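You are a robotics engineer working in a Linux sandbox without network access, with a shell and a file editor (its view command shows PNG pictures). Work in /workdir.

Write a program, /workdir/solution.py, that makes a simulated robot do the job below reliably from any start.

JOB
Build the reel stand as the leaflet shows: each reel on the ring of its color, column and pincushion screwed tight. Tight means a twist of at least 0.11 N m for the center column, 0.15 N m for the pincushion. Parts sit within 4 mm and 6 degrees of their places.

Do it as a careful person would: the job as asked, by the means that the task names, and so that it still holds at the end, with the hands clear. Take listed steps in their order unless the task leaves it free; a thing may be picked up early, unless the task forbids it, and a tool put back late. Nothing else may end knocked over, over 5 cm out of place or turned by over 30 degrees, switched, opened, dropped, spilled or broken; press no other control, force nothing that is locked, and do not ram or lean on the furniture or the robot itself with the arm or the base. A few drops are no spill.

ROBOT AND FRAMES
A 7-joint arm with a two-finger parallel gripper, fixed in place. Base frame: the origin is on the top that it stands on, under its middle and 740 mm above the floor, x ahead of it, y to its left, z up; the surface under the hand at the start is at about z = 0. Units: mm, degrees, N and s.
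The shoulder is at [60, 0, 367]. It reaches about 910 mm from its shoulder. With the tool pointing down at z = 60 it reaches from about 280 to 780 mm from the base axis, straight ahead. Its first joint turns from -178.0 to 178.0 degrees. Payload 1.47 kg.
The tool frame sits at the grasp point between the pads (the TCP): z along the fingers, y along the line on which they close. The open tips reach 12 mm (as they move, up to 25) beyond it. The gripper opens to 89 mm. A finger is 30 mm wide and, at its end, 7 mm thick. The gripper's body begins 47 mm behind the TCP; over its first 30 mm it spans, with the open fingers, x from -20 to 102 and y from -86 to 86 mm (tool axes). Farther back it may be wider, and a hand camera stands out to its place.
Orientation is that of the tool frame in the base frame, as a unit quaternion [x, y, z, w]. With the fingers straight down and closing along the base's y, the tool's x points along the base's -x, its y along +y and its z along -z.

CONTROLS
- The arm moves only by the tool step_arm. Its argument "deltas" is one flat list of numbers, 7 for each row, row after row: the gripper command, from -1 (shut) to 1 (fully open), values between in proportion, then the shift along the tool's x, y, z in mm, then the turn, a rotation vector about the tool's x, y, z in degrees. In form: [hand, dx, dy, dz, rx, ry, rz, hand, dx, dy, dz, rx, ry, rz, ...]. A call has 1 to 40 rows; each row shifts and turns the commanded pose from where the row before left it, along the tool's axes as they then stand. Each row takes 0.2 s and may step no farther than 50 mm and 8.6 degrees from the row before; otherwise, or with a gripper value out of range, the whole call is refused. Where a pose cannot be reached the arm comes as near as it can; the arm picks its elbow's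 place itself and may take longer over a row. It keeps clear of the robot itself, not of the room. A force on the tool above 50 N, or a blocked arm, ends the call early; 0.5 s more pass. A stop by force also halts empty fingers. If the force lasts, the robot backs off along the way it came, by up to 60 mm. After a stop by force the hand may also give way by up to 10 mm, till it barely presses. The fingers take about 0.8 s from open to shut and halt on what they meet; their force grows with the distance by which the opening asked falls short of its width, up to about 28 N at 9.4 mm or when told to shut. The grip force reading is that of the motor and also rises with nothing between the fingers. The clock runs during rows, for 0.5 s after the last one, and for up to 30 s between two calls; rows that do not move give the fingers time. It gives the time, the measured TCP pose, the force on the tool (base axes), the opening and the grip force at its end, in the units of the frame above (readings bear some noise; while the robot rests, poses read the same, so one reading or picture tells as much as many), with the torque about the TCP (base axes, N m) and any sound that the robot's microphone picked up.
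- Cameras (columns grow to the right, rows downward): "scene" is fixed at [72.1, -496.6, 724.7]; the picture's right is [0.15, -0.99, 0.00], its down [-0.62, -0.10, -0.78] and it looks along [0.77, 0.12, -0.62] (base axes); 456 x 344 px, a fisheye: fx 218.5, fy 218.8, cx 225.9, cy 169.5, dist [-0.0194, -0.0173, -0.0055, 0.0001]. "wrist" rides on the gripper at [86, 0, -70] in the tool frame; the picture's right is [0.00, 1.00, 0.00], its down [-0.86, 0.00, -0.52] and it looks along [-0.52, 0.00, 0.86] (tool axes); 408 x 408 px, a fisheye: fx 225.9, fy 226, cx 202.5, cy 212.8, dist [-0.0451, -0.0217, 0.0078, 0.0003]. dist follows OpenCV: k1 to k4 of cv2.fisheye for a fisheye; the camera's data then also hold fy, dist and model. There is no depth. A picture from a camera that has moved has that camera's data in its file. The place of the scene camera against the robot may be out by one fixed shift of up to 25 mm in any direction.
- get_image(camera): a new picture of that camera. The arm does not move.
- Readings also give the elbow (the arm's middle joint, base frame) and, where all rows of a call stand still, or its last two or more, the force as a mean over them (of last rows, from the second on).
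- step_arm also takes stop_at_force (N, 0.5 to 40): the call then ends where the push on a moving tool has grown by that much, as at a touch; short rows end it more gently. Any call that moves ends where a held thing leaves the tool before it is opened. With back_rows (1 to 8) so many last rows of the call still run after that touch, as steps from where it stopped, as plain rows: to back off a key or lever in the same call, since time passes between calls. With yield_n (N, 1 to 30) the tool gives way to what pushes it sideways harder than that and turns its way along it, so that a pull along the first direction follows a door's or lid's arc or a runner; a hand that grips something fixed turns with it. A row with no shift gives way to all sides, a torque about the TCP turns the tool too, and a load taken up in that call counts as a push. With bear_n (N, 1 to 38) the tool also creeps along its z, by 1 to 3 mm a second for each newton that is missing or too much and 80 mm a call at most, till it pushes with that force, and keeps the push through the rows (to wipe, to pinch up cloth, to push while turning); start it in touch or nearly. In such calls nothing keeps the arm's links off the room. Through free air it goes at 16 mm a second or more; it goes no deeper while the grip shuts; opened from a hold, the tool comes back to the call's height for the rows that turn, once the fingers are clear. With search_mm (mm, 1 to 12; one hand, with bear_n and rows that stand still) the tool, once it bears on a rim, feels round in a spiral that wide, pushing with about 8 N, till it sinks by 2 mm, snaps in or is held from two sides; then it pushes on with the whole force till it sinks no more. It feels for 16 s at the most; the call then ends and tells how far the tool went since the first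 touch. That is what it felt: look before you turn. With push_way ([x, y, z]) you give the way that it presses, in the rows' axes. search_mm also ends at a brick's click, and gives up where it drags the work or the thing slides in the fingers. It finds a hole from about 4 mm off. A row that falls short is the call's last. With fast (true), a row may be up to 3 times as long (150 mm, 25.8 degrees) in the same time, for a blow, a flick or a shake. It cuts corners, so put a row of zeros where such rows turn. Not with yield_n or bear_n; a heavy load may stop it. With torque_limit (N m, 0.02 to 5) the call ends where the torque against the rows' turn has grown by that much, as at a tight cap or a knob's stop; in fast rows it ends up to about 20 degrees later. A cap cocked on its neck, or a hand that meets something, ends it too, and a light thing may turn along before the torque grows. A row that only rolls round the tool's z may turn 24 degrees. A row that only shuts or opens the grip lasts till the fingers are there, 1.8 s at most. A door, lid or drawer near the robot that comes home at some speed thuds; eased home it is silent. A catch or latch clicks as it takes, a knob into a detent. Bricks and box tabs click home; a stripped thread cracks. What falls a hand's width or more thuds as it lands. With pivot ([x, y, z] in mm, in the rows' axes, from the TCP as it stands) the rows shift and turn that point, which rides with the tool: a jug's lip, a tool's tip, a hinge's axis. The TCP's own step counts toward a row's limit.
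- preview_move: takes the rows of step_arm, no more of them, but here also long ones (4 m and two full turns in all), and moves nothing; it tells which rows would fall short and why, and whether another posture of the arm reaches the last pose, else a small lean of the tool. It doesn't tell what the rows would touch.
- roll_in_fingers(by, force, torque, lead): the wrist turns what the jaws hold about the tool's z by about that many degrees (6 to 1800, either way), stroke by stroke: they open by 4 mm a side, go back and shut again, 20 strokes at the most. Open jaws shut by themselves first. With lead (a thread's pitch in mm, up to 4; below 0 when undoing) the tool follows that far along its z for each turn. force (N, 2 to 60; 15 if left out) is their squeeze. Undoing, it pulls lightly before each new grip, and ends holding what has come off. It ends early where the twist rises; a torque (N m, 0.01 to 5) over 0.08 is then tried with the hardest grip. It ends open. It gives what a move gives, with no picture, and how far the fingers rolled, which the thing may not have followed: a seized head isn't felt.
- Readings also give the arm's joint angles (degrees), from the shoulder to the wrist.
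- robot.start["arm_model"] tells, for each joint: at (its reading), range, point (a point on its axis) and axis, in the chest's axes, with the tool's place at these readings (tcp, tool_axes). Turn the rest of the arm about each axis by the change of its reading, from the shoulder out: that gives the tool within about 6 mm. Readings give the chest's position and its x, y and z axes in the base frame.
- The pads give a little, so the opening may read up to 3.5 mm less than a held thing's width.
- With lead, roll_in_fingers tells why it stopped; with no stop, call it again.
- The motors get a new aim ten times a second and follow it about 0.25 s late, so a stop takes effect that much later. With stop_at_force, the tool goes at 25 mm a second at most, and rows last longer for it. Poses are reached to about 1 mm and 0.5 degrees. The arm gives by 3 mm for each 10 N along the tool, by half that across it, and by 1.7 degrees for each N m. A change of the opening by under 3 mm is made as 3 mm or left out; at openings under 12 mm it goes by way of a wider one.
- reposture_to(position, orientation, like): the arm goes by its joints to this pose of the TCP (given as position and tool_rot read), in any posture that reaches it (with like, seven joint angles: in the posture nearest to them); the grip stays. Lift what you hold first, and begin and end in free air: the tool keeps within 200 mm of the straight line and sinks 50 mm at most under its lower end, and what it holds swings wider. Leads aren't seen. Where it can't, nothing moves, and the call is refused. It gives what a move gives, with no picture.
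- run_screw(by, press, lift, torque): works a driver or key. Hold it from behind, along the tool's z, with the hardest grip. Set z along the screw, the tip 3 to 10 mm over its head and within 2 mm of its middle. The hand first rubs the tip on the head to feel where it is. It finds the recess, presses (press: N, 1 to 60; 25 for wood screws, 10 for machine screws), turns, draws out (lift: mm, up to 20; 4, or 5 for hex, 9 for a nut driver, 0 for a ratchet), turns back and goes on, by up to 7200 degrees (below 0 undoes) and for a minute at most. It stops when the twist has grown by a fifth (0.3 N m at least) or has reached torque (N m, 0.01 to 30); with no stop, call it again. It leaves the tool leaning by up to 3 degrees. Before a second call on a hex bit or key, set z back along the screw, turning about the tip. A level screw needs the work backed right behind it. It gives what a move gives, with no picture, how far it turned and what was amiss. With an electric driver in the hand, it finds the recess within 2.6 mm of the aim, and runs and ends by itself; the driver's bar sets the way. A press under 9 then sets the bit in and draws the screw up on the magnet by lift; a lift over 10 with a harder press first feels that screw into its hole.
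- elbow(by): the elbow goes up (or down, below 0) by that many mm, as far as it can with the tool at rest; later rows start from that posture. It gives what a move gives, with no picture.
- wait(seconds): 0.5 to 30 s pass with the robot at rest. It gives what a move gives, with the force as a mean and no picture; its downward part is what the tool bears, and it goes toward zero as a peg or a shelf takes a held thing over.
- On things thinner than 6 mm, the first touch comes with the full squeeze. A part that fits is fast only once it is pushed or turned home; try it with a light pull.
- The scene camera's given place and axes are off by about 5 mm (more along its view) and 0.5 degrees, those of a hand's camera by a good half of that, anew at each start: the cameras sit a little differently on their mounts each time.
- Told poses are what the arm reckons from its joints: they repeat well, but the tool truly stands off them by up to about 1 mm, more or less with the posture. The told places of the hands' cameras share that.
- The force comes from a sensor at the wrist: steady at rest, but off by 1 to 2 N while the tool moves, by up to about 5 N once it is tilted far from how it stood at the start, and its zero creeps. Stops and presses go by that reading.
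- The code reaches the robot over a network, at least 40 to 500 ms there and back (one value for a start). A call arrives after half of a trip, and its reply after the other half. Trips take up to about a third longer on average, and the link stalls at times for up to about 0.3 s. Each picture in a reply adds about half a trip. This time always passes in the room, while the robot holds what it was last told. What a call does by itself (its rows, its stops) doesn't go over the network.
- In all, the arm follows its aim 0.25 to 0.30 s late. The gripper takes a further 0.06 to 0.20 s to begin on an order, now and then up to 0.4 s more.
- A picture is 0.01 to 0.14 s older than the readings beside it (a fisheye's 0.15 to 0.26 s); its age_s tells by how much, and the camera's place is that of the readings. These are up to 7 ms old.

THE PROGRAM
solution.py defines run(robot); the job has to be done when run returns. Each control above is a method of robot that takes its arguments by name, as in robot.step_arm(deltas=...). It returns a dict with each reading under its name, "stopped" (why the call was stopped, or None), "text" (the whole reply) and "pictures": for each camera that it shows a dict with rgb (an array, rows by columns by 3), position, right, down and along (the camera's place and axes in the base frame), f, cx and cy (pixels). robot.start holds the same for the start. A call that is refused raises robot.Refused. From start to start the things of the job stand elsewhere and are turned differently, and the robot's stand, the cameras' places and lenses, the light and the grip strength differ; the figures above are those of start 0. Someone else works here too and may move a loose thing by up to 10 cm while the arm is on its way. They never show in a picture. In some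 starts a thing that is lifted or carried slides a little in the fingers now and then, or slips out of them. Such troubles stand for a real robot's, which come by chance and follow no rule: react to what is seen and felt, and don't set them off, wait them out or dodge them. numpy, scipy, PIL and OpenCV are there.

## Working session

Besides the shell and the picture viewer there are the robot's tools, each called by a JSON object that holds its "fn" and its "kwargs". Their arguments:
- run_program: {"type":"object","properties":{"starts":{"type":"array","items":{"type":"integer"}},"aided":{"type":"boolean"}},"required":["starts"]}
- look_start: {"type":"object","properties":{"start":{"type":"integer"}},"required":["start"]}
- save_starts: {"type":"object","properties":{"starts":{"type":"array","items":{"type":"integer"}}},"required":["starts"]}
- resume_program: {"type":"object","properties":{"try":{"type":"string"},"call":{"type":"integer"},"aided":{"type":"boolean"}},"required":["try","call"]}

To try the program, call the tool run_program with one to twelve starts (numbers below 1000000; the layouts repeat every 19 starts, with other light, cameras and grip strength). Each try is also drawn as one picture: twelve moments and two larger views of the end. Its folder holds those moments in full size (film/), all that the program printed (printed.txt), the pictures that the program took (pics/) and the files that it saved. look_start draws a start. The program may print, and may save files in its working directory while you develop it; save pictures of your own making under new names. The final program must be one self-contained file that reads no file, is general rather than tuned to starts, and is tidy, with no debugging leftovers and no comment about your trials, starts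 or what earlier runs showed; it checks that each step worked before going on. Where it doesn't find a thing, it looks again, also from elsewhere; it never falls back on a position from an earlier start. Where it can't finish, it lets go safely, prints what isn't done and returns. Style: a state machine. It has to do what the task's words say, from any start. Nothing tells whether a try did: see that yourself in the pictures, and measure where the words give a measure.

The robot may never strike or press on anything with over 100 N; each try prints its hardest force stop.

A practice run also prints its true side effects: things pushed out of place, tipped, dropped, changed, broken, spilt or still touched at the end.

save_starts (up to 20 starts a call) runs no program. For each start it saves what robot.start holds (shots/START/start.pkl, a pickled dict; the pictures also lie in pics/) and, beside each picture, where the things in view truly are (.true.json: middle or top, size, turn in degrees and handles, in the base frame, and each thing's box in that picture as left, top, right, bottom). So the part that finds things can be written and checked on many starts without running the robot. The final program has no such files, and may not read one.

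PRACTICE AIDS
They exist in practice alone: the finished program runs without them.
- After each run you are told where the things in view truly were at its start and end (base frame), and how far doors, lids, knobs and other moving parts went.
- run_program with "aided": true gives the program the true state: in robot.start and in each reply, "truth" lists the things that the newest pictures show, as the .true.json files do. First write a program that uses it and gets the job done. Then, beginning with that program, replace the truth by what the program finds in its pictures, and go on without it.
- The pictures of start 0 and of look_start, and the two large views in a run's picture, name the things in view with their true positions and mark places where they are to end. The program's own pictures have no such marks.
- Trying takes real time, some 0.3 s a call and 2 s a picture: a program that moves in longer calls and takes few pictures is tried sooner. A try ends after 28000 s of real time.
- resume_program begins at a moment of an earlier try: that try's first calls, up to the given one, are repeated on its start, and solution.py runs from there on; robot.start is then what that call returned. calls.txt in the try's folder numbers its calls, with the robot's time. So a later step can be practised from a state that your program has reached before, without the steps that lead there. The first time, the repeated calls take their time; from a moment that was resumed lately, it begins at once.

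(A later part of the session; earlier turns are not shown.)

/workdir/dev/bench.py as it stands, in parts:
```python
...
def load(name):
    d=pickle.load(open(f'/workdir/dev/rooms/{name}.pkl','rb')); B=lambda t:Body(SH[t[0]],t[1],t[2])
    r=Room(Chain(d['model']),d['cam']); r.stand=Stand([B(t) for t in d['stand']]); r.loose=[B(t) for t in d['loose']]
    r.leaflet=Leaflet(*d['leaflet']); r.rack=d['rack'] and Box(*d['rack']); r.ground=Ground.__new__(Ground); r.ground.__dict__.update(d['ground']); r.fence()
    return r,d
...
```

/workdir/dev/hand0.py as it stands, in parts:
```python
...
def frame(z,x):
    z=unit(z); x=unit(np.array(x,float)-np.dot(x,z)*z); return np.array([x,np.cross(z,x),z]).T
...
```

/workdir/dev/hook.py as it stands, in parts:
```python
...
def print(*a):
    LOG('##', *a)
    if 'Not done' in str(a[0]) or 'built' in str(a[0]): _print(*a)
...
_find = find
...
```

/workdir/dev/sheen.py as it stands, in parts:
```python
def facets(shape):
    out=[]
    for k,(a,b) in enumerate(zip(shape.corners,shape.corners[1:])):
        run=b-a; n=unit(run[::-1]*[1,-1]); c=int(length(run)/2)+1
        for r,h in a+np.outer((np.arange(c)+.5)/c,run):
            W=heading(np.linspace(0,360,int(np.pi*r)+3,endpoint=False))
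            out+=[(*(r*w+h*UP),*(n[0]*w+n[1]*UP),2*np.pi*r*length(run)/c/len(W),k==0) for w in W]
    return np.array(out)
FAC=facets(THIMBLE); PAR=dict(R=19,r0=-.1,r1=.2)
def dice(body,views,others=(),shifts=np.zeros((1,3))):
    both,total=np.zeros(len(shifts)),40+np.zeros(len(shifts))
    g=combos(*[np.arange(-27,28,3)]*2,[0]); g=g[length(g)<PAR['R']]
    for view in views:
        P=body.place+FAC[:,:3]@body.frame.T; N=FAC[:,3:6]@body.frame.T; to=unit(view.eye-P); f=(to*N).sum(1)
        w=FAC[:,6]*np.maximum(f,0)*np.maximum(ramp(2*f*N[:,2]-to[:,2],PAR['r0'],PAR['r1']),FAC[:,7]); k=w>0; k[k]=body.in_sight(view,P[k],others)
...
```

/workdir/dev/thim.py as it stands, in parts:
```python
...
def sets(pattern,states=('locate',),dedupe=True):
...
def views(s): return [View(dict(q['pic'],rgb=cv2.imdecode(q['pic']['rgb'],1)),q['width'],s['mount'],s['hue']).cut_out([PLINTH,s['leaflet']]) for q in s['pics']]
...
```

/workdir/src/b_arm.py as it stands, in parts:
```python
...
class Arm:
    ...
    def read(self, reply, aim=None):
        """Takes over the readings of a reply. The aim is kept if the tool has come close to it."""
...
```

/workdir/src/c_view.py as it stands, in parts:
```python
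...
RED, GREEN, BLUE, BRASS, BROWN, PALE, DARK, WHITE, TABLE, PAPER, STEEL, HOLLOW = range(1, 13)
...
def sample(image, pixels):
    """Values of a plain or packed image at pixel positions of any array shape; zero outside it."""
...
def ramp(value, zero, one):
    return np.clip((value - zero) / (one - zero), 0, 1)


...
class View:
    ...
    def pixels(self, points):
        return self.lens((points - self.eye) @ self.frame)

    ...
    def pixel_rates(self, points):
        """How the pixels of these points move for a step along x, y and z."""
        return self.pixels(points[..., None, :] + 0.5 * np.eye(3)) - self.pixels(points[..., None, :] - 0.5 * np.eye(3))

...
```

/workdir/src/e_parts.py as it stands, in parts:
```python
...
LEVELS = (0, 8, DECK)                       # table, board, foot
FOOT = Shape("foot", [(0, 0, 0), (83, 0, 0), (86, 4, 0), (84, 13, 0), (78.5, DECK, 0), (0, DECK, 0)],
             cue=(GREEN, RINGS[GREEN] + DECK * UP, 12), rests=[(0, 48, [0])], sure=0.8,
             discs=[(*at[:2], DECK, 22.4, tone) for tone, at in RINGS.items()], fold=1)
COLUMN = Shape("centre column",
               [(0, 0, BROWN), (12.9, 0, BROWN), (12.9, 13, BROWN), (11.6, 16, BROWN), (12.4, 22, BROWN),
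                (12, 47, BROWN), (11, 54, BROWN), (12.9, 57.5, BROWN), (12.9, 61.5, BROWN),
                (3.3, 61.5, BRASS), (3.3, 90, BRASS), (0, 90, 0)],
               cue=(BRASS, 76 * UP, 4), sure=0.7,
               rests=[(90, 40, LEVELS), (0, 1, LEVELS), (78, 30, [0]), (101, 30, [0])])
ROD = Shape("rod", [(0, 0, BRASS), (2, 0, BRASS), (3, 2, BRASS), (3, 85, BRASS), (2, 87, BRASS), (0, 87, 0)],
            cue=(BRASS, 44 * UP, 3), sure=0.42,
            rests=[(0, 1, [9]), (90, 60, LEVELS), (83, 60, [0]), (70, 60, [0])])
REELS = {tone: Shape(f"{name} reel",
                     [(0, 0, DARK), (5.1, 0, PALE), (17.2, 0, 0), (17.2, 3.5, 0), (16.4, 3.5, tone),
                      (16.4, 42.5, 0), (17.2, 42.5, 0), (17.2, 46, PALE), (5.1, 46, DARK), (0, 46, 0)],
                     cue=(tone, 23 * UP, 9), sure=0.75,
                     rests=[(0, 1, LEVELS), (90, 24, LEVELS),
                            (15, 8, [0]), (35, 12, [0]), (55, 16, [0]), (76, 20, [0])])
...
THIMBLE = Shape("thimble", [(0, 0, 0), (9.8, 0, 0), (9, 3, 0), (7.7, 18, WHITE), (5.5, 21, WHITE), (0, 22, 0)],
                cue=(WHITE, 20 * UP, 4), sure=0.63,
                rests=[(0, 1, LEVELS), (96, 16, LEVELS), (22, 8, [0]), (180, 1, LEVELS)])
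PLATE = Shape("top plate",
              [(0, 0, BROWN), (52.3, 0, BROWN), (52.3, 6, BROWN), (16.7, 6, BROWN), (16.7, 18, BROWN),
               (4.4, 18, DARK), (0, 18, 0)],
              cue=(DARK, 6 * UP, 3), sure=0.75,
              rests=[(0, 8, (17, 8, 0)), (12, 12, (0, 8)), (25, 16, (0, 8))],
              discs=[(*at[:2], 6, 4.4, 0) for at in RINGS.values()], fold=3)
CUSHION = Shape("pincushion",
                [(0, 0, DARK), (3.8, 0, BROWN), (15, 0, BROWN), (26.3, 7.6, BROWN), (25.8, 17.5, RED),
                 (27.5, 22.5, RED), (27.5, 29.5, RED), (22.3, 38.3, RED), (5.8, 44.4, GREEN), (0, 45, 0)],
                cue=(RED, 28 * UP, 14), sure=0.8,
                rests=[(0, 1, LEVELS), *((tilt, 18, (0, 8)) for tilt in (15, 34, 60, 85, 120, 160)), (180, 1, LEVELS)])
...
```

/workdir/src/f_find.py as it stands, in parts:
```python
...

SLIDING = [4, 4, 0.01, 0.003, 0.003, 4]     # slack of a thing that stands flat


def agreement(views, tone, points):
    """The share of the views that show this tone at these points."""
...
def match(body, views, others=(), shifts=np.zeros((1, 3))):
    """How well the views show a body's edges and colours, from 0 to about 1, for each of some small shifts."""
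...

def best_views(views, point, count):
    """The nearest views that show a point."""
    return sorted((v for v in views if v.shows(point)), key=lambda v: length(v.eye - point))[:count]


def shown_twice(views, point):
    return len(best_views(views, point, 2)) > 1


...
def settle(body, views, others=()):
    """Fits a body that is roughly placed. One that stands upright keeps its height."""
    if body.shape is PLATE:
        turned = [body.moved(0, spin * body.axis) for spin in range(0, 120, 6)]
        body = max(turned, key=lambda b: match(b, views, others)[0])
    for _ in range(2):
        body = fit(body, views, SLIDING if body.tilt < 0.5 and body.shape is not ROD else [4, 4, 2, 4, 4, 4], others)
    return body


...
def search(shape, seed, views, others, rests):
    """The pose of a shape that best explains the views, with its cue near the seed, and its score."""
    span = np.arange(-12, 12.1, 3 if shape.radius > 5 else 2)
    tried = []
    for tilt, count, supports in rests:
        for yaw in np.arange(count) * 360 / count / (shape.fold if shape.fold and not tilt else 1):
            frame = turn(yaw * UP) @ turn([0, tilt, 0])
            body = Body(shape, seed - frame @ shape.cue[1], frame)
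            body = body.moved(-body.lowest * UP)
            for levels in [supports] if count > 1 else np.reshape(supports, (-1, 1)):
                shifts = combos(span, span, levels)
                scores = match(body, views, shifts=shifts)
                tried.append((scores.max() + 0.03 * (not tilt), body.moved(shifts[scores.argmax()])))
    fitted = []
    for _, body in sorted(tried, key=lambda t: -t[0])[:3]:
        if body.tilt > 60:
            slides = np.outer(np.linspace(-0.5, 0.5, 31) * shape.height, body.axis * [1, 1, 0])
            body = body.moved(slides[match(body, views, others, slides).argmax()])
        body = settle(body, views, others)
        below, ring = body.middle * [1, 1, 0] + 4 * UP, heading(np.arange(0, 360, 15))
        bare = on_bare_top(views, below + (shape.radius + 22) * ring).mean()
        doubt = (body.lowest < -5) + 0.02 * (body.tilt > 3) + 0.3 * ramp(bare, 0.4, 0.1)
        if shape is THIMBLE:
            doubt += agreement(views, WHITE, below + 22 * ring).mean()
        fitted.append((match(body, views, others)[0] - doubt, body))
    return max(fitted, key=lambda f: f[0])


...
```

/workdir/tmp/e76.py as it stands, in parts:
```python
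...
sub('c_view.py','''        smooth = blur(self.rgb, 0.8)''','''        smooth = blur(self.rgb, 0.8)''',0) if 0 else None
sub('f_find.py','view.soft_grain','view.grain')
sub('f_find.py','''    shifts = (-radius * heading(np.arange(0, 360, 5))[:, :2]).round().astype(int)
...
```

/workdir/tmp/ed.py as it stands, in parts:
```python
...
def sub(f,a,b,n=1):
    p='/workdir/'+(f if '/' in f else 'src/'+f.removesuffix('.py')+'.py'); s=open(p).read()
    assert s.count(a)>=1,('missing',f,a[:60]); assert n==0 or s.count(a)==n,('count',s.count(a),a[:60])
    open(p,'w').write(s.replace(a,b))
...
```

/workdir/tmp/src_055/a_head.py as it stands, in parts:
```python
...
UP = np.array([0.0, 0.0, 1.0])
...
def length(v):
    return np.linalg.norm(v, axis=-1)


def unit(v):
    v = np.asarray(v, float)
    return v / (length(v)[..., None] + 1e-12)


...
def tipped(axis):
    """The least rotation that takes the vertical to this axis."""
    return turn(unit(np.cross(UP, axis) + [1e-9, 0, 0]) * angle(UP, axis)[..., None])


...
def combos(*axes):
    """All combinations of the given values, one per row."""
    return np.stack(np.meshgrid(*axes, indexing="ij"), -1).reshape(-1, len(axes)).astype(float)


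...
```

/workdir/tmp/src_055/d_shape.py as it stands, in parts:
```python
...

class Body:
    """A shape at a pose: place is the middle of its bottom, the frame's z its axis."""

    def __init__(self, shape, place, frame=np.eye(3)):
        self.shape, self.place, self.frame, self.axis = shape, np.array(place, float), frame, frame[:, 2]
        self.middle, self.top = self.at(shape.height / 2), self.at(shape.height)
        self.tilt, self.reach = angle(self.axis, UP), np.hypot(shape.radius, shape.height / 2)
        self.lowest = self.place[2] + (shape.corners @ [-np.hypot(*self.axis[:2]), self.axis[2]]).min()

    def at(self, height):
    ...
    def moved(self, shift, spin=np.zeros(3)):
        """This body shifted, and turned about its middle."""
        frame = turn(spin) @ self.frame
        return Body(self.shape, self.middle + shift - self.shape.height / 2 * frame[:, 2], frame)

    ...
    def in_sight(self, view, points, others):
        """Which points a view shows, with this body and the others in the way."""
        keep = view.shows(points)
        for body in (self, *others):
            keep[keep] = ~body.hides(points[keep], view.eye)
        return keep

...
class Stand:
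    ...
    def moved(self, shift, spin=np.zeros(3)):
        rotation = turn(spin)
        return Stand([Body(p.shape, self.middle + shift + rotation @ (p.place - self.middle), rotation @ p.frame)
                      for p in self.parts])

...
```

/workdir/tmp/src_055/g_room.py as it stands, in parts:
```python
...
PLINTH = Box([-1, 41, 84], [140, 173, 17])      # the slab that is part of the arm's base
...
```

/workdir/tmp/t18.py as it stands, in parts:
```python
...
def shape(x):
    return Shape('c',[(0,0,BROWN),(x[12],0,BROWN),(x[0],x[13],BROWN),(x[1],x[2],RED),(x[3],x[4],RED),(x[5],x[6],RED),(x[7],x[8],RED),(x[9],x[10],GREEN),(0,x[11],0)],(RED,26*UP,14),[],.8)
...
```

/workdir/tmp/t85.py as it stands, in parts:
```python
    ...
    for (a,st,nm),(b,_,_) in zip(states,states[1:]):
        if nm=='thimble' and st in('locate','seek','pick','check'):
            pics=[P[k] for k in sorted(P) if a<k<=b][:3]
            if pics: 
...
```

```bash
cd /workdir; export OMP_NUM_THREADS=1; cd tmp; python3 - <<'E'
from ed import *
sub('d_shape.py','''class Body:
    """A shape at a pose''','''def facets(shape):
    """Small patches that cover a shape: their middles, normals and areas."""
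    found = []
    for corner, run in zip(shape.corners, np.diff(shape.corners, axis=0)):
        count, (outward, upward) = int(length(run) / 2) + 1, unit(run[::-1] * [1, -1])
        for r, h in corner + np.outer((np.arange(count) + 0.5) / count, run):
            ways = shape.around(r)
            area = 2 * np.pi * r * length(run) / count / len(ways)
            found += [(r * w + h * UP, outward * w + upward * UP, area) for w in ways]
    return [np.array(column) for column in zip(*found)]


class Body:
    """A shape at a pose''',1)
sub('f_find.py','''def best_views(''','''def sheen_match(thimble, views, others, shifts):
    """The thimble is a mirror. Where it mirrors the table it hardly shows, but its other faces are grey and its
    mouth is dark. This tells how well those cover the grey that the views show around it, from 0 to about 1."""
    points, normals, areas = FACETS
    mouth, points, normals = points[:, 2] == 0, thimble.place + points @ thimble.frame.T, normals @ thimble.frame.T
    common, total = 0, 40
    for view in views:
        sights, moves = unit(view.eye - points), (shifts @ view.pixel_rates(thimble.middle))[:, None]
        facing = np.maximum((sights * normals).sum(1), 0)
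        shown = areas * facing * np.maximum(ramp(2 * facing * normals[:, 2] - sights[:, 2], -0.1, 0.2), mouth)
        keep = shown > 0
        keep[keep] = thimble.in_sight(view, points[keep], others)
        grey, dark = (sample(view.tones[tone], view.pixels(points[keep]) + moves) for tone in (STEEL, HOLLOW))
        around = view.pixels(thimble.middle + 3 * HALO @ tipped(unit(view.eye - thimble.middle)).T)
        common += (grey + mouth[keep] * (dark - 0.3) / 2) @ shown[keep]
        total += shown[keep].sum() + 9 * sample(view.tones[STEEL], around + moves).sum(1)
    return 2 * common / total


def loose_match(body, views, others=(), shifts=np.zeros((1, 3))):
    """The match of a part that lies loose."""
    return (sheen_match if body.shape is THIMBLE else match)(body, views, others, shifts)


def best_views(''',1)
sub('f_find.py','''# slack of a thing that stands flat
''','''# slack of a thing that stands flat
FACETS = facets(THIMBLE)
HALO = np.array([cell for cell in combos(range(-7, 8), range(-7, 8), [0]) if length(cell) < 6.4])    # cells of 3 mm
''',1)
sub('f_find.py','''    if body.shape is PLATE:
        turned''','''    if body.shape is THIMBLE:
        for step in (2, 1, 0.5):
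            shifts = step * combos(range(-2, 3), range(-2, 3), range(-2, 3) if body.tilt > 0.5 else [0])
            turned = [body.moved(0, 5 * step * k * UP) for k in (range(-2, 3) if 1 < body.tilt < 179 else [0])]
            scores = np.array([sheen_match(b, views, others, shifts) for b in turned]) - 0.001 * length(shifts)
            k, j = np.unravel_index(scores.argmax(), scores.shape)
            body = turned[k].moved(shifts[j])
        return body
    if body.shape is PLATE:
        turned''',1)
sub('f_find.py','scores = match(body, views, shifts=shifts)','scores = loose_match(body, views, shifts=shifts)',1)
sub('f_find.py','slides[match(body, views, others, slides).argmax()]','slides[loose_match(body, views, others, slides).argmax()]',1)
sub('f_find.py','fitted.append((match(body','fitted.append((loose_match(body',1)
sub('f_find.py','agreement(views, WHITE, below','agreement(views, STEEL, below',1)
sub('e_parts.py','''cue=(WHITE, 20 * UP, 4), sure=0.63,
                rests=[(0, 1, LEVELS), (96, 16, LEVELS), (22, 8, [0]), (180, 1, LEVELS)])''','''cue=(STEEL, 18 * UP, 4), sure=0.63,
                rests=[(0, 1, LEVELS), (97, 12, LEVELS), (180, 1, LEVELS)])''',1)
E
cd ..; sed -i "s/if nm=='thimble' and st in('locate','seek','pick','check'):/if nm=='thimble' and st in('locate','seek','pick','check') or st=='survey':/; s/if a<k<=b\]\[:3\]/if a<k<=b][:6 if st=='survey' else 3]/" tmp/t85.py;  (python3 tmp/t85.py '058*' >/dev/null; python3 tmp/t85.py '04[289]*' >/dev/null) & python3 tmp/t85.py '05[035]*' >/dev/null; wait
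cat >> dev/thim.py <<'E'
def known(s):
    out={}
    for q in s['pics']:
        for t in q['truth']:
            sh={'stand foot':FOOT,'center column':COLUMN,'brass rod':ROD,'top plate':PLATE,'pincushion':CUSHION,'cotton reel':REELS[BLUE]}.get(t['name'])
            if sh and t['tilt']<5: out[tuple(t['centre'])]=Body(sh,(np.array(t['centre'])-sh.height/2*UP)*[1,1,sh is not FOOT])
    return list(out.values())
E
cat > tmp/t90.py <<'E'
exec(open('/workdir/dev/thim.py').read())
half=int(sys.argv[1]); R=[]
for i,s in enumerate(s for s in sets('0*',('locate','seek','survey')) if len(s['pics'])>=3):
    if i%2!=half: continue
    V=views(s); O=known(s); reach={'locate':130,'seek':300,'survey':500}[s['state']]; c=s['aim']*[1,1,0]
    inside=abs(s['T']-c)[:2].max()<reach-15 and shown_twice(V,s['T'])
    t0=time.process_time(); F=_find(THIMBLE,V,c,reach,O+[PLINTH,s['leaflet']],2 if s['state']=='seek' else 1)
    R.append(dict(run=s['run'],a=s['a'],state=s['state'],inside=inside,T=s['T'],tilt=s['truth']['tilt'],near=length((s['T']-c)[:2]),found=[(float(sc),b.middle,b.tilt) for sc,b in F],cpu=time.process_time()-t0))
pickle.dump(R,open(f'/workdir/tmp/r90_{half}.pkl','wb'))
E
cat > tmp/t91.py <<'E'
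import pickle,numpy as np,sys
R=pickle.load(open('/workdir/tmp/r90_0.pkl','rb'))+pickle.load(open('/workdir/tmp/r90_1.pkl','rb')); L=np.linalg.norm
for st in ('survey','seek','locate'):
    S=[r for r in R if r['state']==st]; hit=lambda r,f:L((f[1]-r['T'])[:2])<12
    I=[r for r in S if r['inside']]; ts=[max([f[0] for f in r['found'] if hit(r,f)],default=0) for r in I]
    fs=[max([f[0] for f in r['found'] if not hit(r,f)],default=0) for r in S]
    top=[r for r in I if r['found'] and hit(r,r['found'][0])]
    print(st,len(S),'inside',len(I),'top',len(top),'true',np.percentile(ts,[0,5,10,25,50]).round(2),'false',np.percentile(fs,[50,90,97,100]).round(2),'cls wrong',sum(round(r['found'][0][2]/90)!=round(r['tilt']/90) for r in top),
      'err',np.percentile([L((r['found'][0][1]-r['T'])[:2]) for r in top],[50,90,99]).round(1),'cpu',round(np.mean([r['cpu'] for r in S]),1))
    if len(sys.argv)>1:
        for r,t in zip(I,ts):
            if t<float(sys.argv[1]) or not hit(r,r['found'][0]) or st=='locate' and (round(r['found'][0][2]/90)!=round(r['tilt']/90) or L((r['found'][0][1]-r['T'])[:2])>2.5): print('   ',r['run'],r['a'],r['T'],r['tilt'],round(r['near']),'true %.2f'%t,[(round(f[0],2),f[1].round().astype(int).tolist(),round(f[2])) for f in r['found'][:1]])
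E
(python3 tmp/t90.py 0 & python3 tmp/t90.py 1; wait) ; python3 tmp/t91.py
```

```text
Still running in the background as job /tmp/bash_jobs.1000/f639c60b124d (pid 6829).
```

```bash
cd /workdir; cat /tmp/bash_jobs.1000/f639c60b124d/stderr | tail; python3 tmp/t91.py 0.5 | cut -c1-150 | head -90
```

```text
survey 55 inside 55 top 36 true [0.   0.37 0.58 0.6  0.64] false [0.   0.69 0.76 0.8 ] cls wrong 0 err [1.2 1.9 2.4] cpu 1.1
    048_start102 30 [ 193. -129.   19.] 0 251 true 0.62 [(0.64, [263, 352, 36], 97)]
    048_start106 39 [153. -89.  19.] 0 265 true 0.00 [(0.69, [73, 157, 39], 97)]
    049_start110 29 [219.  50.  19.] 0 263 true 0.62 [(0.68, [-85, 283, 10], 180)]
    049_start114 29 [ 220. -653.   19.] 0 230 true 0.60 [(0.6, [-142, -585, 3], 97)]
    049_start117 40 [158. -94.  19.] 0 263 true 0.58 [(0.66, [234, 390, 38], 97)]
    049_start118 31 [ 104. -223.   19.] 0 244 true 0.60 [(0.66, [444, 134, 8], 97)]
    049_start125 27 [153. -89.  19.] 0 265 true 0.00 [(0.64, [228, 384, 37], 97)]
    050_start126 36 [  50. -237.   19.] 0 242 true 0.53 [(0.63, [400, 124, 11], 97)]
    055_start1001 29 [ 140. -203.   19.] 0 266 true 0.60 [(0.76, [382, 22, 36], 180)]
    058_start156 32 [ 104. -223.   19.] 0 244 true 0.58 [(0.8, [415, 175, 33], 97)]
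    058_start158 28 [ 142. -216.   19.] 0 261 true 0.61 [(0.76, [472, 23, 37], 180)]
    048_start88 34 [  50. -237.   19.] 0 242 true 0.00 [(0.67, [393, 124, 14], 97)]
    048_start90 29 [178.  -5.  19.] 0 278 true 0.61 [(0.69, [-82, 487, 40], 180)]
    050_start129 29 [219.  50.  19.] 0 256 true 0.61 [(0.67, [-60, 268, 19], 180)]
    050_start131 33 [ 196. -119.   19.] 0 255 true 0.62 [(0.64, [246, 333, 37], 97)]
    053_start133 34 [ 220. -653.   19.] 0 228 true 0.54 [(0.68, [-21, -435, 37], 180)]
    053_start137 31 [ 104. -223.   19.] 0 244 true 0.57 [(0.66, [438, 114, 17], 97)]
    058_start1002 28 [178.  -5.  19.] 0 277 true 0.62 [(0.7, [-85, 501, 38], 180)]
    058_start155 35 [158. -94.  19.] 0 263 true 0.59 [(0.63, [225, 379, 37], 97)]
seek 232 inside 106 top 78 true [0.   0.   0.48 0.63 0.71] false [0.65 0.75 0.85 0.95] cls wrong 0 err [1.  2.1 6. ] cpu 1.9
    049_start109 819 [165. 231.  37.] 0 239 true 0.00 [(0.48, [101, 102, 36], 97)]
    058_start1002 184 [381. 144.  11.] 180 110 true 0.45 [(0.68, [270, -228, 20], 180)]
    058_start154 121 [605.  48.  12.] 98 65 true 0.00 [(0.59, [689, 304, 16], 97)]
    058_start154 282 [605.  48.  12.] 98 256 true 0.00 [(0.83, [364, 115, 20], 180)]
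    058_start155 799 [556. 124.  43.] 180 196 true 0.60 [(0.64, [346, -111, 7], 180)]
    058_start156 127 [ 544. -281.   19.] 0 76 true 0.65 [(0.74, [439, 39, 37], 180)]
    058_start157 166 [348.  31.  11.] 180 106 true 0.66 [(0.85, [242, -379, 13], 97)]
    058_start157 208 [348.  31.  11.] 180 256 true 0.57 [(0.72, [134, 179, 37], 180)]
    058_start158 99 [ 210. -318.   17.] 96 19 true 0.71 [(0.75, [-77, -317, 19], 180)]
    058_start158 431 [ 339. -183.    9.] 98 288 true 0.00 [(0.54, [337, -169, 16], 97)]
    058_start158 451 [ 339. -183.    9.] 98 212 true 0.55 [(0.61, [0, -70, 37], 97)]
    058_start158 495 [ 339. -183.    9.] 98 106 true 0.65 [(0.69, [646, -216, 37], 180)]
    058_start158 822 [ 339. -183.    9.] 98 248 true 0.51 [(0.68, [129, -226, 12], 180)]
    049_start117 655 [158. -94.  19.] 0 242 true 0.53 [(0.64, [104, -4, 37], 180)]
    058_start1002 81 [399. 110.  11.] 180 79 true 0.00 [(0.63, [215, -217, 18], 180)]
    058_start1002 883 [392. -68.   9.] 96 201 true 0.00 [(0.64, [237, -159, 37], 180)]
    058_start153 324 [611.   9.   9.] 96 225 true 0.61 [(0.63, [577, -86, 33], 97)]
    058_start153 920 [614.   7.   9.] 98 160 true 0.78 [(0.81, [638, 320, 16], 180)]
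    058_start154 188 [605.  48.  12.] 98 172 true 0.00 [(0.65, [397, -155, 36], 97)]
    058_start154 329 [605.  48.  12.] 98 100 true 0.00 [(0.86, [524, 212, 12], 180)]
    058_start154 1469 [605.  48.  12.] 98 183 true 0.00 [(0.72, [354, 101, 34], 97)]
    058_start155 260 [556. 124.  43.] 180 80 true 0.61 [(0.67, [336, -89, 8], 180)]
    058_start155 279 [556. 124.  43.] 180 214 true 0.53 [(0.67, [632, 327, 39], 97)]
    058_start155 327 [556. 124.  43.] 180 292 true 0.00 [(0.74, [613, 169, 35], 97)]
    058_start155 583 [556. 124.  43.] 180 7 true 0.67 [(0.7, [313, -125, 4], 97)]
    058_start157 94 [348.  31.  11.] 180 88 true 0.62 [(0.65, [322, 412, 35], 97)]
    058_start157 897 [485. 159.  19.] 180 70 true 0.63 [(0.65, [469, -205, 35], 97)]
    058_start159 855 [205. -43.   9.] 96 13 true 0.71 [(0.75, [315, -232, 36], 180)]
locate 463 inside 220 top 213 true [0.   0.59 0.63 0.68 0.73] false [0.37 0.53 0.64 0.73] cls wrong 0 err [1.  1.8 3.8] cpu 1.6
    058_start151 452 [ 298. -326.    9.] 97 15 true 0.55 [(0.55, [296, -323, 11], 97)]
    058_start154 158 [605.  48.  12.] 98 80 true 0.00 [(0.38, [447, 44, 16], 97)]
    058_start154 223 [605.  48.  12.] 98 87 true 0.00 [(0.65, [413, -170, 31], 97)]
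    058_start155 571 [556. 124.  43.] 180 6 true 0.45 [(0.45, [552, 124, 40], 180)]
    058_start157 402 [388.  12.   9.] 98 33 true 0.74 [(0.74, [393, 11, 8], 97)]
    049_start109 831 [165. 231.  37.] 0 2 true 0.47 [(0.67, [116, 102, 37], 97)]
    049_start110 730 [219.  50.  19.] 0 1 true 0.63 [(0.63, [217, 51, 19], 0)]
    058_start154 273 [605.  48.  12.] 98 76 true 0.00 [(0.3, [450, 39, 5], 97)]
    058_start154 435 [605.  48.  12.] 98 71 true 0.00 [(0.62, [435, -146, 39], 97)]
    058_start154 1301 [605.  48.  12.] 98 78 true 0.00 [(0.47, [446, 44, 17], 97)]
    058_start155 469 [556. 124.  43.] 180 76 true 0.69 [(0.69, [554, 123, 40], 180)]
    058_start156 197 [ 758. -623.    9.] 96 96 true 0.68 [(0.68, [753, -616, 7], 97)]
    058_start156 2604 [ 758. -623.    9.] 96 8 true 0.00 [(0.66, [719, -558, 37], 0)]
    058_start158 48 [ 142. -216.   19.] 0 2 true 0.61 [(0.61, [144, -214, 19], 0)]
```

```bash
cd /workdir && ls && wc -l src/*.py && cat src/f_find.py
```

```text
build.sh
dev
pics
runs
shots
solution.py
src
start0
tmp
   105 src/a_head.py
   157 src/b_arm.py
   147 src/c_view.py
   206 src/d_shape.py
    76 src/e_parts.py
   203 src/f_find.py
   419 src/g_room.py
   645 src/h_job.py
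  1958 total
# ---------------------------------------------------------------- finding things

SLIDING = [4, 4, 0.01, 0.003, 0.003, 4]     # slack of a thing that stands flat
FACETS = facets(THIMBLE)
HALO = np.array([cell for cell in combos(range(-7, 8), range(-7, 8), [0]) if length(cell) < 6.4])    # cells of 3 mm


def agreement(views, tone, points):
    """The share of the views that show this tone at these points."""
    total, seen = 0, 0.5
    for view in views:
        pixels = view.pixels(points)
        total, seen = total + sample(view.tones[tone], pixels), seen + sample(view.usable, pixels)
    return total / seen


def floor_plan(centre, reach, step):
    """A square grid of points on the table."""
    span = np.arange(-reach, reach + 1, step)
    return combos(centre[0] + span, centre[1] + span, [0]).reshape(len(span), len(span), 3)


def edge_match(body, views, others=(), shifts=np.zeros((1, 3))):
    """How well the edges in the views follow a body's outline, up to 1, for each of some small shifts."""
    total, count = np.zeros(len(shifts)), 12
    for view in views:
        points, tangents = body.outline(view, others)
        pixels, normals = view.trace(points, tangents)
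        doubled = np.stack([normals[:, 0] ** 2 - normals[:, 1] ** 2, 2 * normals.prod(1)], 1)
        grain = sample(view.grain, pixels + np.tensordot(shifts, view.pixel_rates(points), (1, 1)))
        total, count = total + (grain * doubled).sum((1, 2)), count + len(pixels)
    return total / count


def match(body, views, others=(), shifts=np.zeros((1, 3))):
    """How well the views show a body's edges and colours, from 0 to about 1, for each of some small shifts."""
    tones = {}
    for view in views:
        points, expected = body.surface(view, others)
        pixels = view.pixels(points) + np.tensordot(shifts, view.pixel_rates(points), (1, 1))
        for tone in set(expected):
            tones.setdefault(tone, []).append(sample(view.tones[tone], pixels[:, expected == tone]))
    shares = {tone: np.hstack(found).mean(1) for tone, found in tones.items()}
    colour = (shares.get(body.shape.cue[0], 0) + np.mean(list(shares.values()) or [0], 0)) / 2
    return 0.75 * edge_match(body, views, others, shifts) + 0.45 * colour


def sheen_match(thimble, views, others, shifts):
    """The thimble is a mirror. Where it mirrors the table it hardly shows, but its other faces are grey and its
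    mouth is dark. This tells how well those cover the grey that the views show around it, from 0 to about 1."""
    points, normals, areas = FACETS
    mouth, points, normals = points[:, 2] == 0, thimble.place + points @ thimble.frame.T, normals @ thimble.frame.T
    common, total = 0, 40
    for view in views:
        sights, moves = unit(view.eye - points), (shifts @ view.pixel_rates(thimble.middle))[:, None]
        facing = np.maximum((sights * normals).sum(1), 0)
        shown = areas * facing * np.maximum(ramp(2 * facing * normals[:, 2] - sights[:, 2], -0.1, 0.2), mouth)
        keep = shown > 0
        keep[keep] = thimble.in_sight(view, points[keep], others)
        grey, dark = (sample(view.tones[tone], view.pixels(points[keep]) + moves) for tone in (STEEL, HOLLOW))
        around = view.pixels(thimble.middle + 3 * HALO @ tipped(unit(view.eye - thimble.middle)).T)
        common += (grey + mouth[keep] * (dark - 0.3) / 2) @ shown[keep]
        total += shown[keep].sum() + 9 * sample(view.tones[STEEL], around + moves).sum(1)
    return 2 * common / total


def loose_match(body, views, others=(), shifts=np.zeros((1, 3))):
    """The match of a part that lies loose."""
    return (sheen_match if body.shape is THIMBLE else match)(body, views, others, shifts)


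def best_views(views, point, count):
    """The nearest views that show a point."""
    return sorted((v for v in views if v.shows(point)), key=lambda v: length(v.eye - point))[:count]


def shown_twice(views, point):
    return len(best_views(views, point, 2)) > 1


def on_bare_top(views, points):
    """How well the views agree that these points lie on the table or on a board."""
    return np.minimum(1, agreement(views, TABLE, points) + agreement(views, BROWN, points))


def amid_three(peaks, radius):
    """How well each cell of a grid lies in the middle of three peaks that are evenly spaced on a circle."""
    peaks = cv2.dilate(peaks, np.ones((2, 2)))
    best = np.full_like(peaks, -1)
    for first in range(0, 120, 5):
        shifts = (-radius * heading(first + np.array([0, 120, 240]))[:, :2]).round().astype(int)
        best = np.maximum(best, np.min([np.roll(peaks, shift, (0, 1)) for shift in shifts], 0))
    return blur(best, 0.8)


def seeds(shape, views, centre, reach, others):
    """Places where the views agree on the shape's cue, the best first."""
    tone, spot, size = shape.cue
    step = 3 if size < 6 else 6
    plan = floor_plan(centre, reach, step)
    ground = 0.2 + blur(on_bare_top(views, plan + 4 * UP), (shape.radius + 15) / step) ** 2
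    levels = {round((level + heading(tilt) @ [spot[2], 0.8 * shape.radius, 0]) / 8) * 8
              for tilt, _, supports in shape.rests for level in supports}
    found = []
    for level in levels:
        share = agreement(views, tone, plan + level * UP)
        peaks = (blur(share, size / step * 0.7) - blur(share, size / step * 3)) * ground
        if shape is PLATE:
            peaks = amid_three(peaks, 41 / step)
        for i, j in np.argwhere((peaks == cv2.dilate(peaks, np.ones((5, 5)))) & (peaks > 0.02)):
            found.append((peaks[i, j], plan[i, j] + level * UP))
    places = []
    for _, place in sorted(found, key=lambda f: -f[0])[:300]:
        if all(length((place - p)[:2]) > 10 for p in places) and all(body.gap(place) > 2 for body in others):
            places.append(place)
    return places


def settle(body, views, others=()):
    """Fits a body that is roughly placed. One that stands upright keeps its height."""
    if body.shape is THIMBLE:
        for step in (2, 1, 0.5):
            shifts = step * combos(range(-2, 3), range(-2, 3), range(-2, 3) if body.tilt > 0.5 else [0])
            turned = [body.moved(0, 5 * step * k * UP) for k in (range(-2, 3) if 1 < body.tilt < 179 else [0])]
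            scores = np.array([sheen_match(b, views, others, shifts) for b in turned]) - 0.001 * length(shifts)
            k, j = np.unravel_index(scores.argmax(), scores.shape)
            body = turned[k].moved(shifts[j])
        return body
    if body.shape is PLATE:
        turned = [body.moved(0, spin * body.axis) for spin in range(0, 120, 6)]
        body = max(turned, key=lambda b: match(b, views, others)[0])
    for _ in range(2):
        body = fit(body, views, SLIDING if body.tilt < 0.5 and body.shape is not ROD else [4, 4, 2, 4, 4, 4], others)
    return body


def seat_in_fingers(part, view, place, frame, others, sag):
    """The pose of a held part, which may have slid or turned. A turn about its own axis or a slide downward, or
    along sag (the way that was down before), is readily believed; any other change has to be plain to see."""
    slides = combos(np.arange(-9, 9.1, 1.5), [0], np.arange(-15, 24.1, 1.5)) @ frame.T
    spins = [spin * part.axis for spin in (np.arange(-16, 17, 2) if part.shape.fold else [0])]
    swings = [side * swing * frame[:, 1] for swing in (*range(3, 24, 3), *range(24, 61, 6)) for side in (-1, 1)]
    if part.shape is ROD:                   # so thin that it may even cant between the pads
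        swings += [cant * np.cross(part.axis, frame[:, 1]) for cant in range(-10, 11) if abs(cant) > 1]
    lever = part.middle - place - 10 * frame[:, 2]
    turned = [part.moved((turn(spin) - np.eye(3)) @ lever, spin) for spin in spins + swings]
    swung = np.arange(len(turned))[:, None] >= len(spins)
    moved = swung | (length(slides) > 1.6)
    scores = np.array([match(body, [view], others, slides) for body in turned])
    odd = (swung | moved & (np.minimum(angle(slides, -UP), angle(slides, sag)) > 14)) * ramp(scores, 0.9, 0.75)
    scores -= 0.002 * (length(slides) + length(np.array(spins + swings))[:, None]) * (1 + odd) + 0.04 * slides.any(1)
    scores -= odd * (0.03 + 0.012 * abs(slides @ unit(part.middle - view.eye)))
    slid = (scores - 0.08 - 0.15 * odd)[moved].max() > max(scores[~moved].max(), 0.15)
    k, j = np.unravel_index(np.where(moved == slid, scores, -1).argmax(), scores.shape)
    if scores[k, j] > 0.22:                 # a part that hardly shows is taken to sit as it did
        part = turned[k].moved(slides[j])
    if slid:
        return fit(part, [view], [0.3, 0.1, 0.4, 0.1, 0.3, 1], others, (3, 2, 2), frame)
    return fit(part, [view], [0.1, 0.1, 0.03, 0.02, 0.05, 1], others, (3, 2, 2), frame) if part.shape.fold else part


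def search(shape, seed, views, others, rests):
    """The pose of a shape that best explains the views, with its cue near the seed, and its score."""
    span = np.arange(-12, 12.1, 3 if shape.radius > 5 else 2)
    tried = []
    for tilt, count, supports in rests:
        for yaw in np.arange(count) * 360 / count / (shape.fold if shape.fold and not tilt else 1):
            frame = turn(yaw * UP) @ turn([0, tilt, 0])
            body = Body(shape, seed - frame @ shape.cue[1], frame)
            body = body.moved(-body.lowest * UP)
            for levels in [supports] if count > 1 else np.reshape(supports, (-1, 1)):
                shifts = combos(span, span, levels)
                scores = loose_match(body, views, shifts=shifts)
                tried.append((scores.max() + 0.03 * (not tilt), body.moved(shifts[scores.argmax()])))
    fitted = []
    for _, body in sorted(tried, key=lambda t: -t[0])[:3]:
        if body.tilt > 60:
            slides = np.outer(np.linspace(-0.5, 0.5, 31) * shape.height, body.axis * [1, 1, 0])
            body = body.moved(slides[loose_match(body, views, others, slides).argmax()])
        body = settle(body, views, others)
        below, ring = body.middle * [1, 1, 0] + 4 * UP, heading(np.arange(0, 360, 15))
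        bare = on_bare_top(views, below + (shape.radius + 22) * ring).mean()
        doubt = (body.lowest < -5) + 0.02 * (body.tilt > 3) + 0.3 * ramp(bare, 0.4, 0.1)
        if shape is THIMBLE:
            doubt += agreement(views, STEEL, below + 22 * ring).mean()
        fitted.append((loose_match(body, views, others)[0] - doubt, body))
    return max(fitted, key=lambda f: f[0])


def find(shape, views, centre, reach, others=(), wanted=1):
    """The best matches of a shape within reach of a centre, with their scores. Its usual way to lie is tried first."""
    places, found = seeds(shape, views, centre, reach, others)[:4 + 3 * wanted], []
    for rests in (shape.rests[:1], shape.rests):
        for seed in places:
            sure = [body for score, body in found if score > shape.sure]
            if len(sure) < wanted and all(body.gap(seed) > 8 for body in sure) and best_views(views, seed, 1):
                score, body = search(shape, seed, best_views(views, seed, 4), others, rests)
                if all(other.gap(body.middle) > -0.6 * body.gap(body.middle) for other in others):
                    found.append((score, body))
    found.sort(key=lambda f: -f[0])
    return [f for k, f in enumerate(found) if all(f[1].gap(better.middle) > 3 for _, better in found[:k])]
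```

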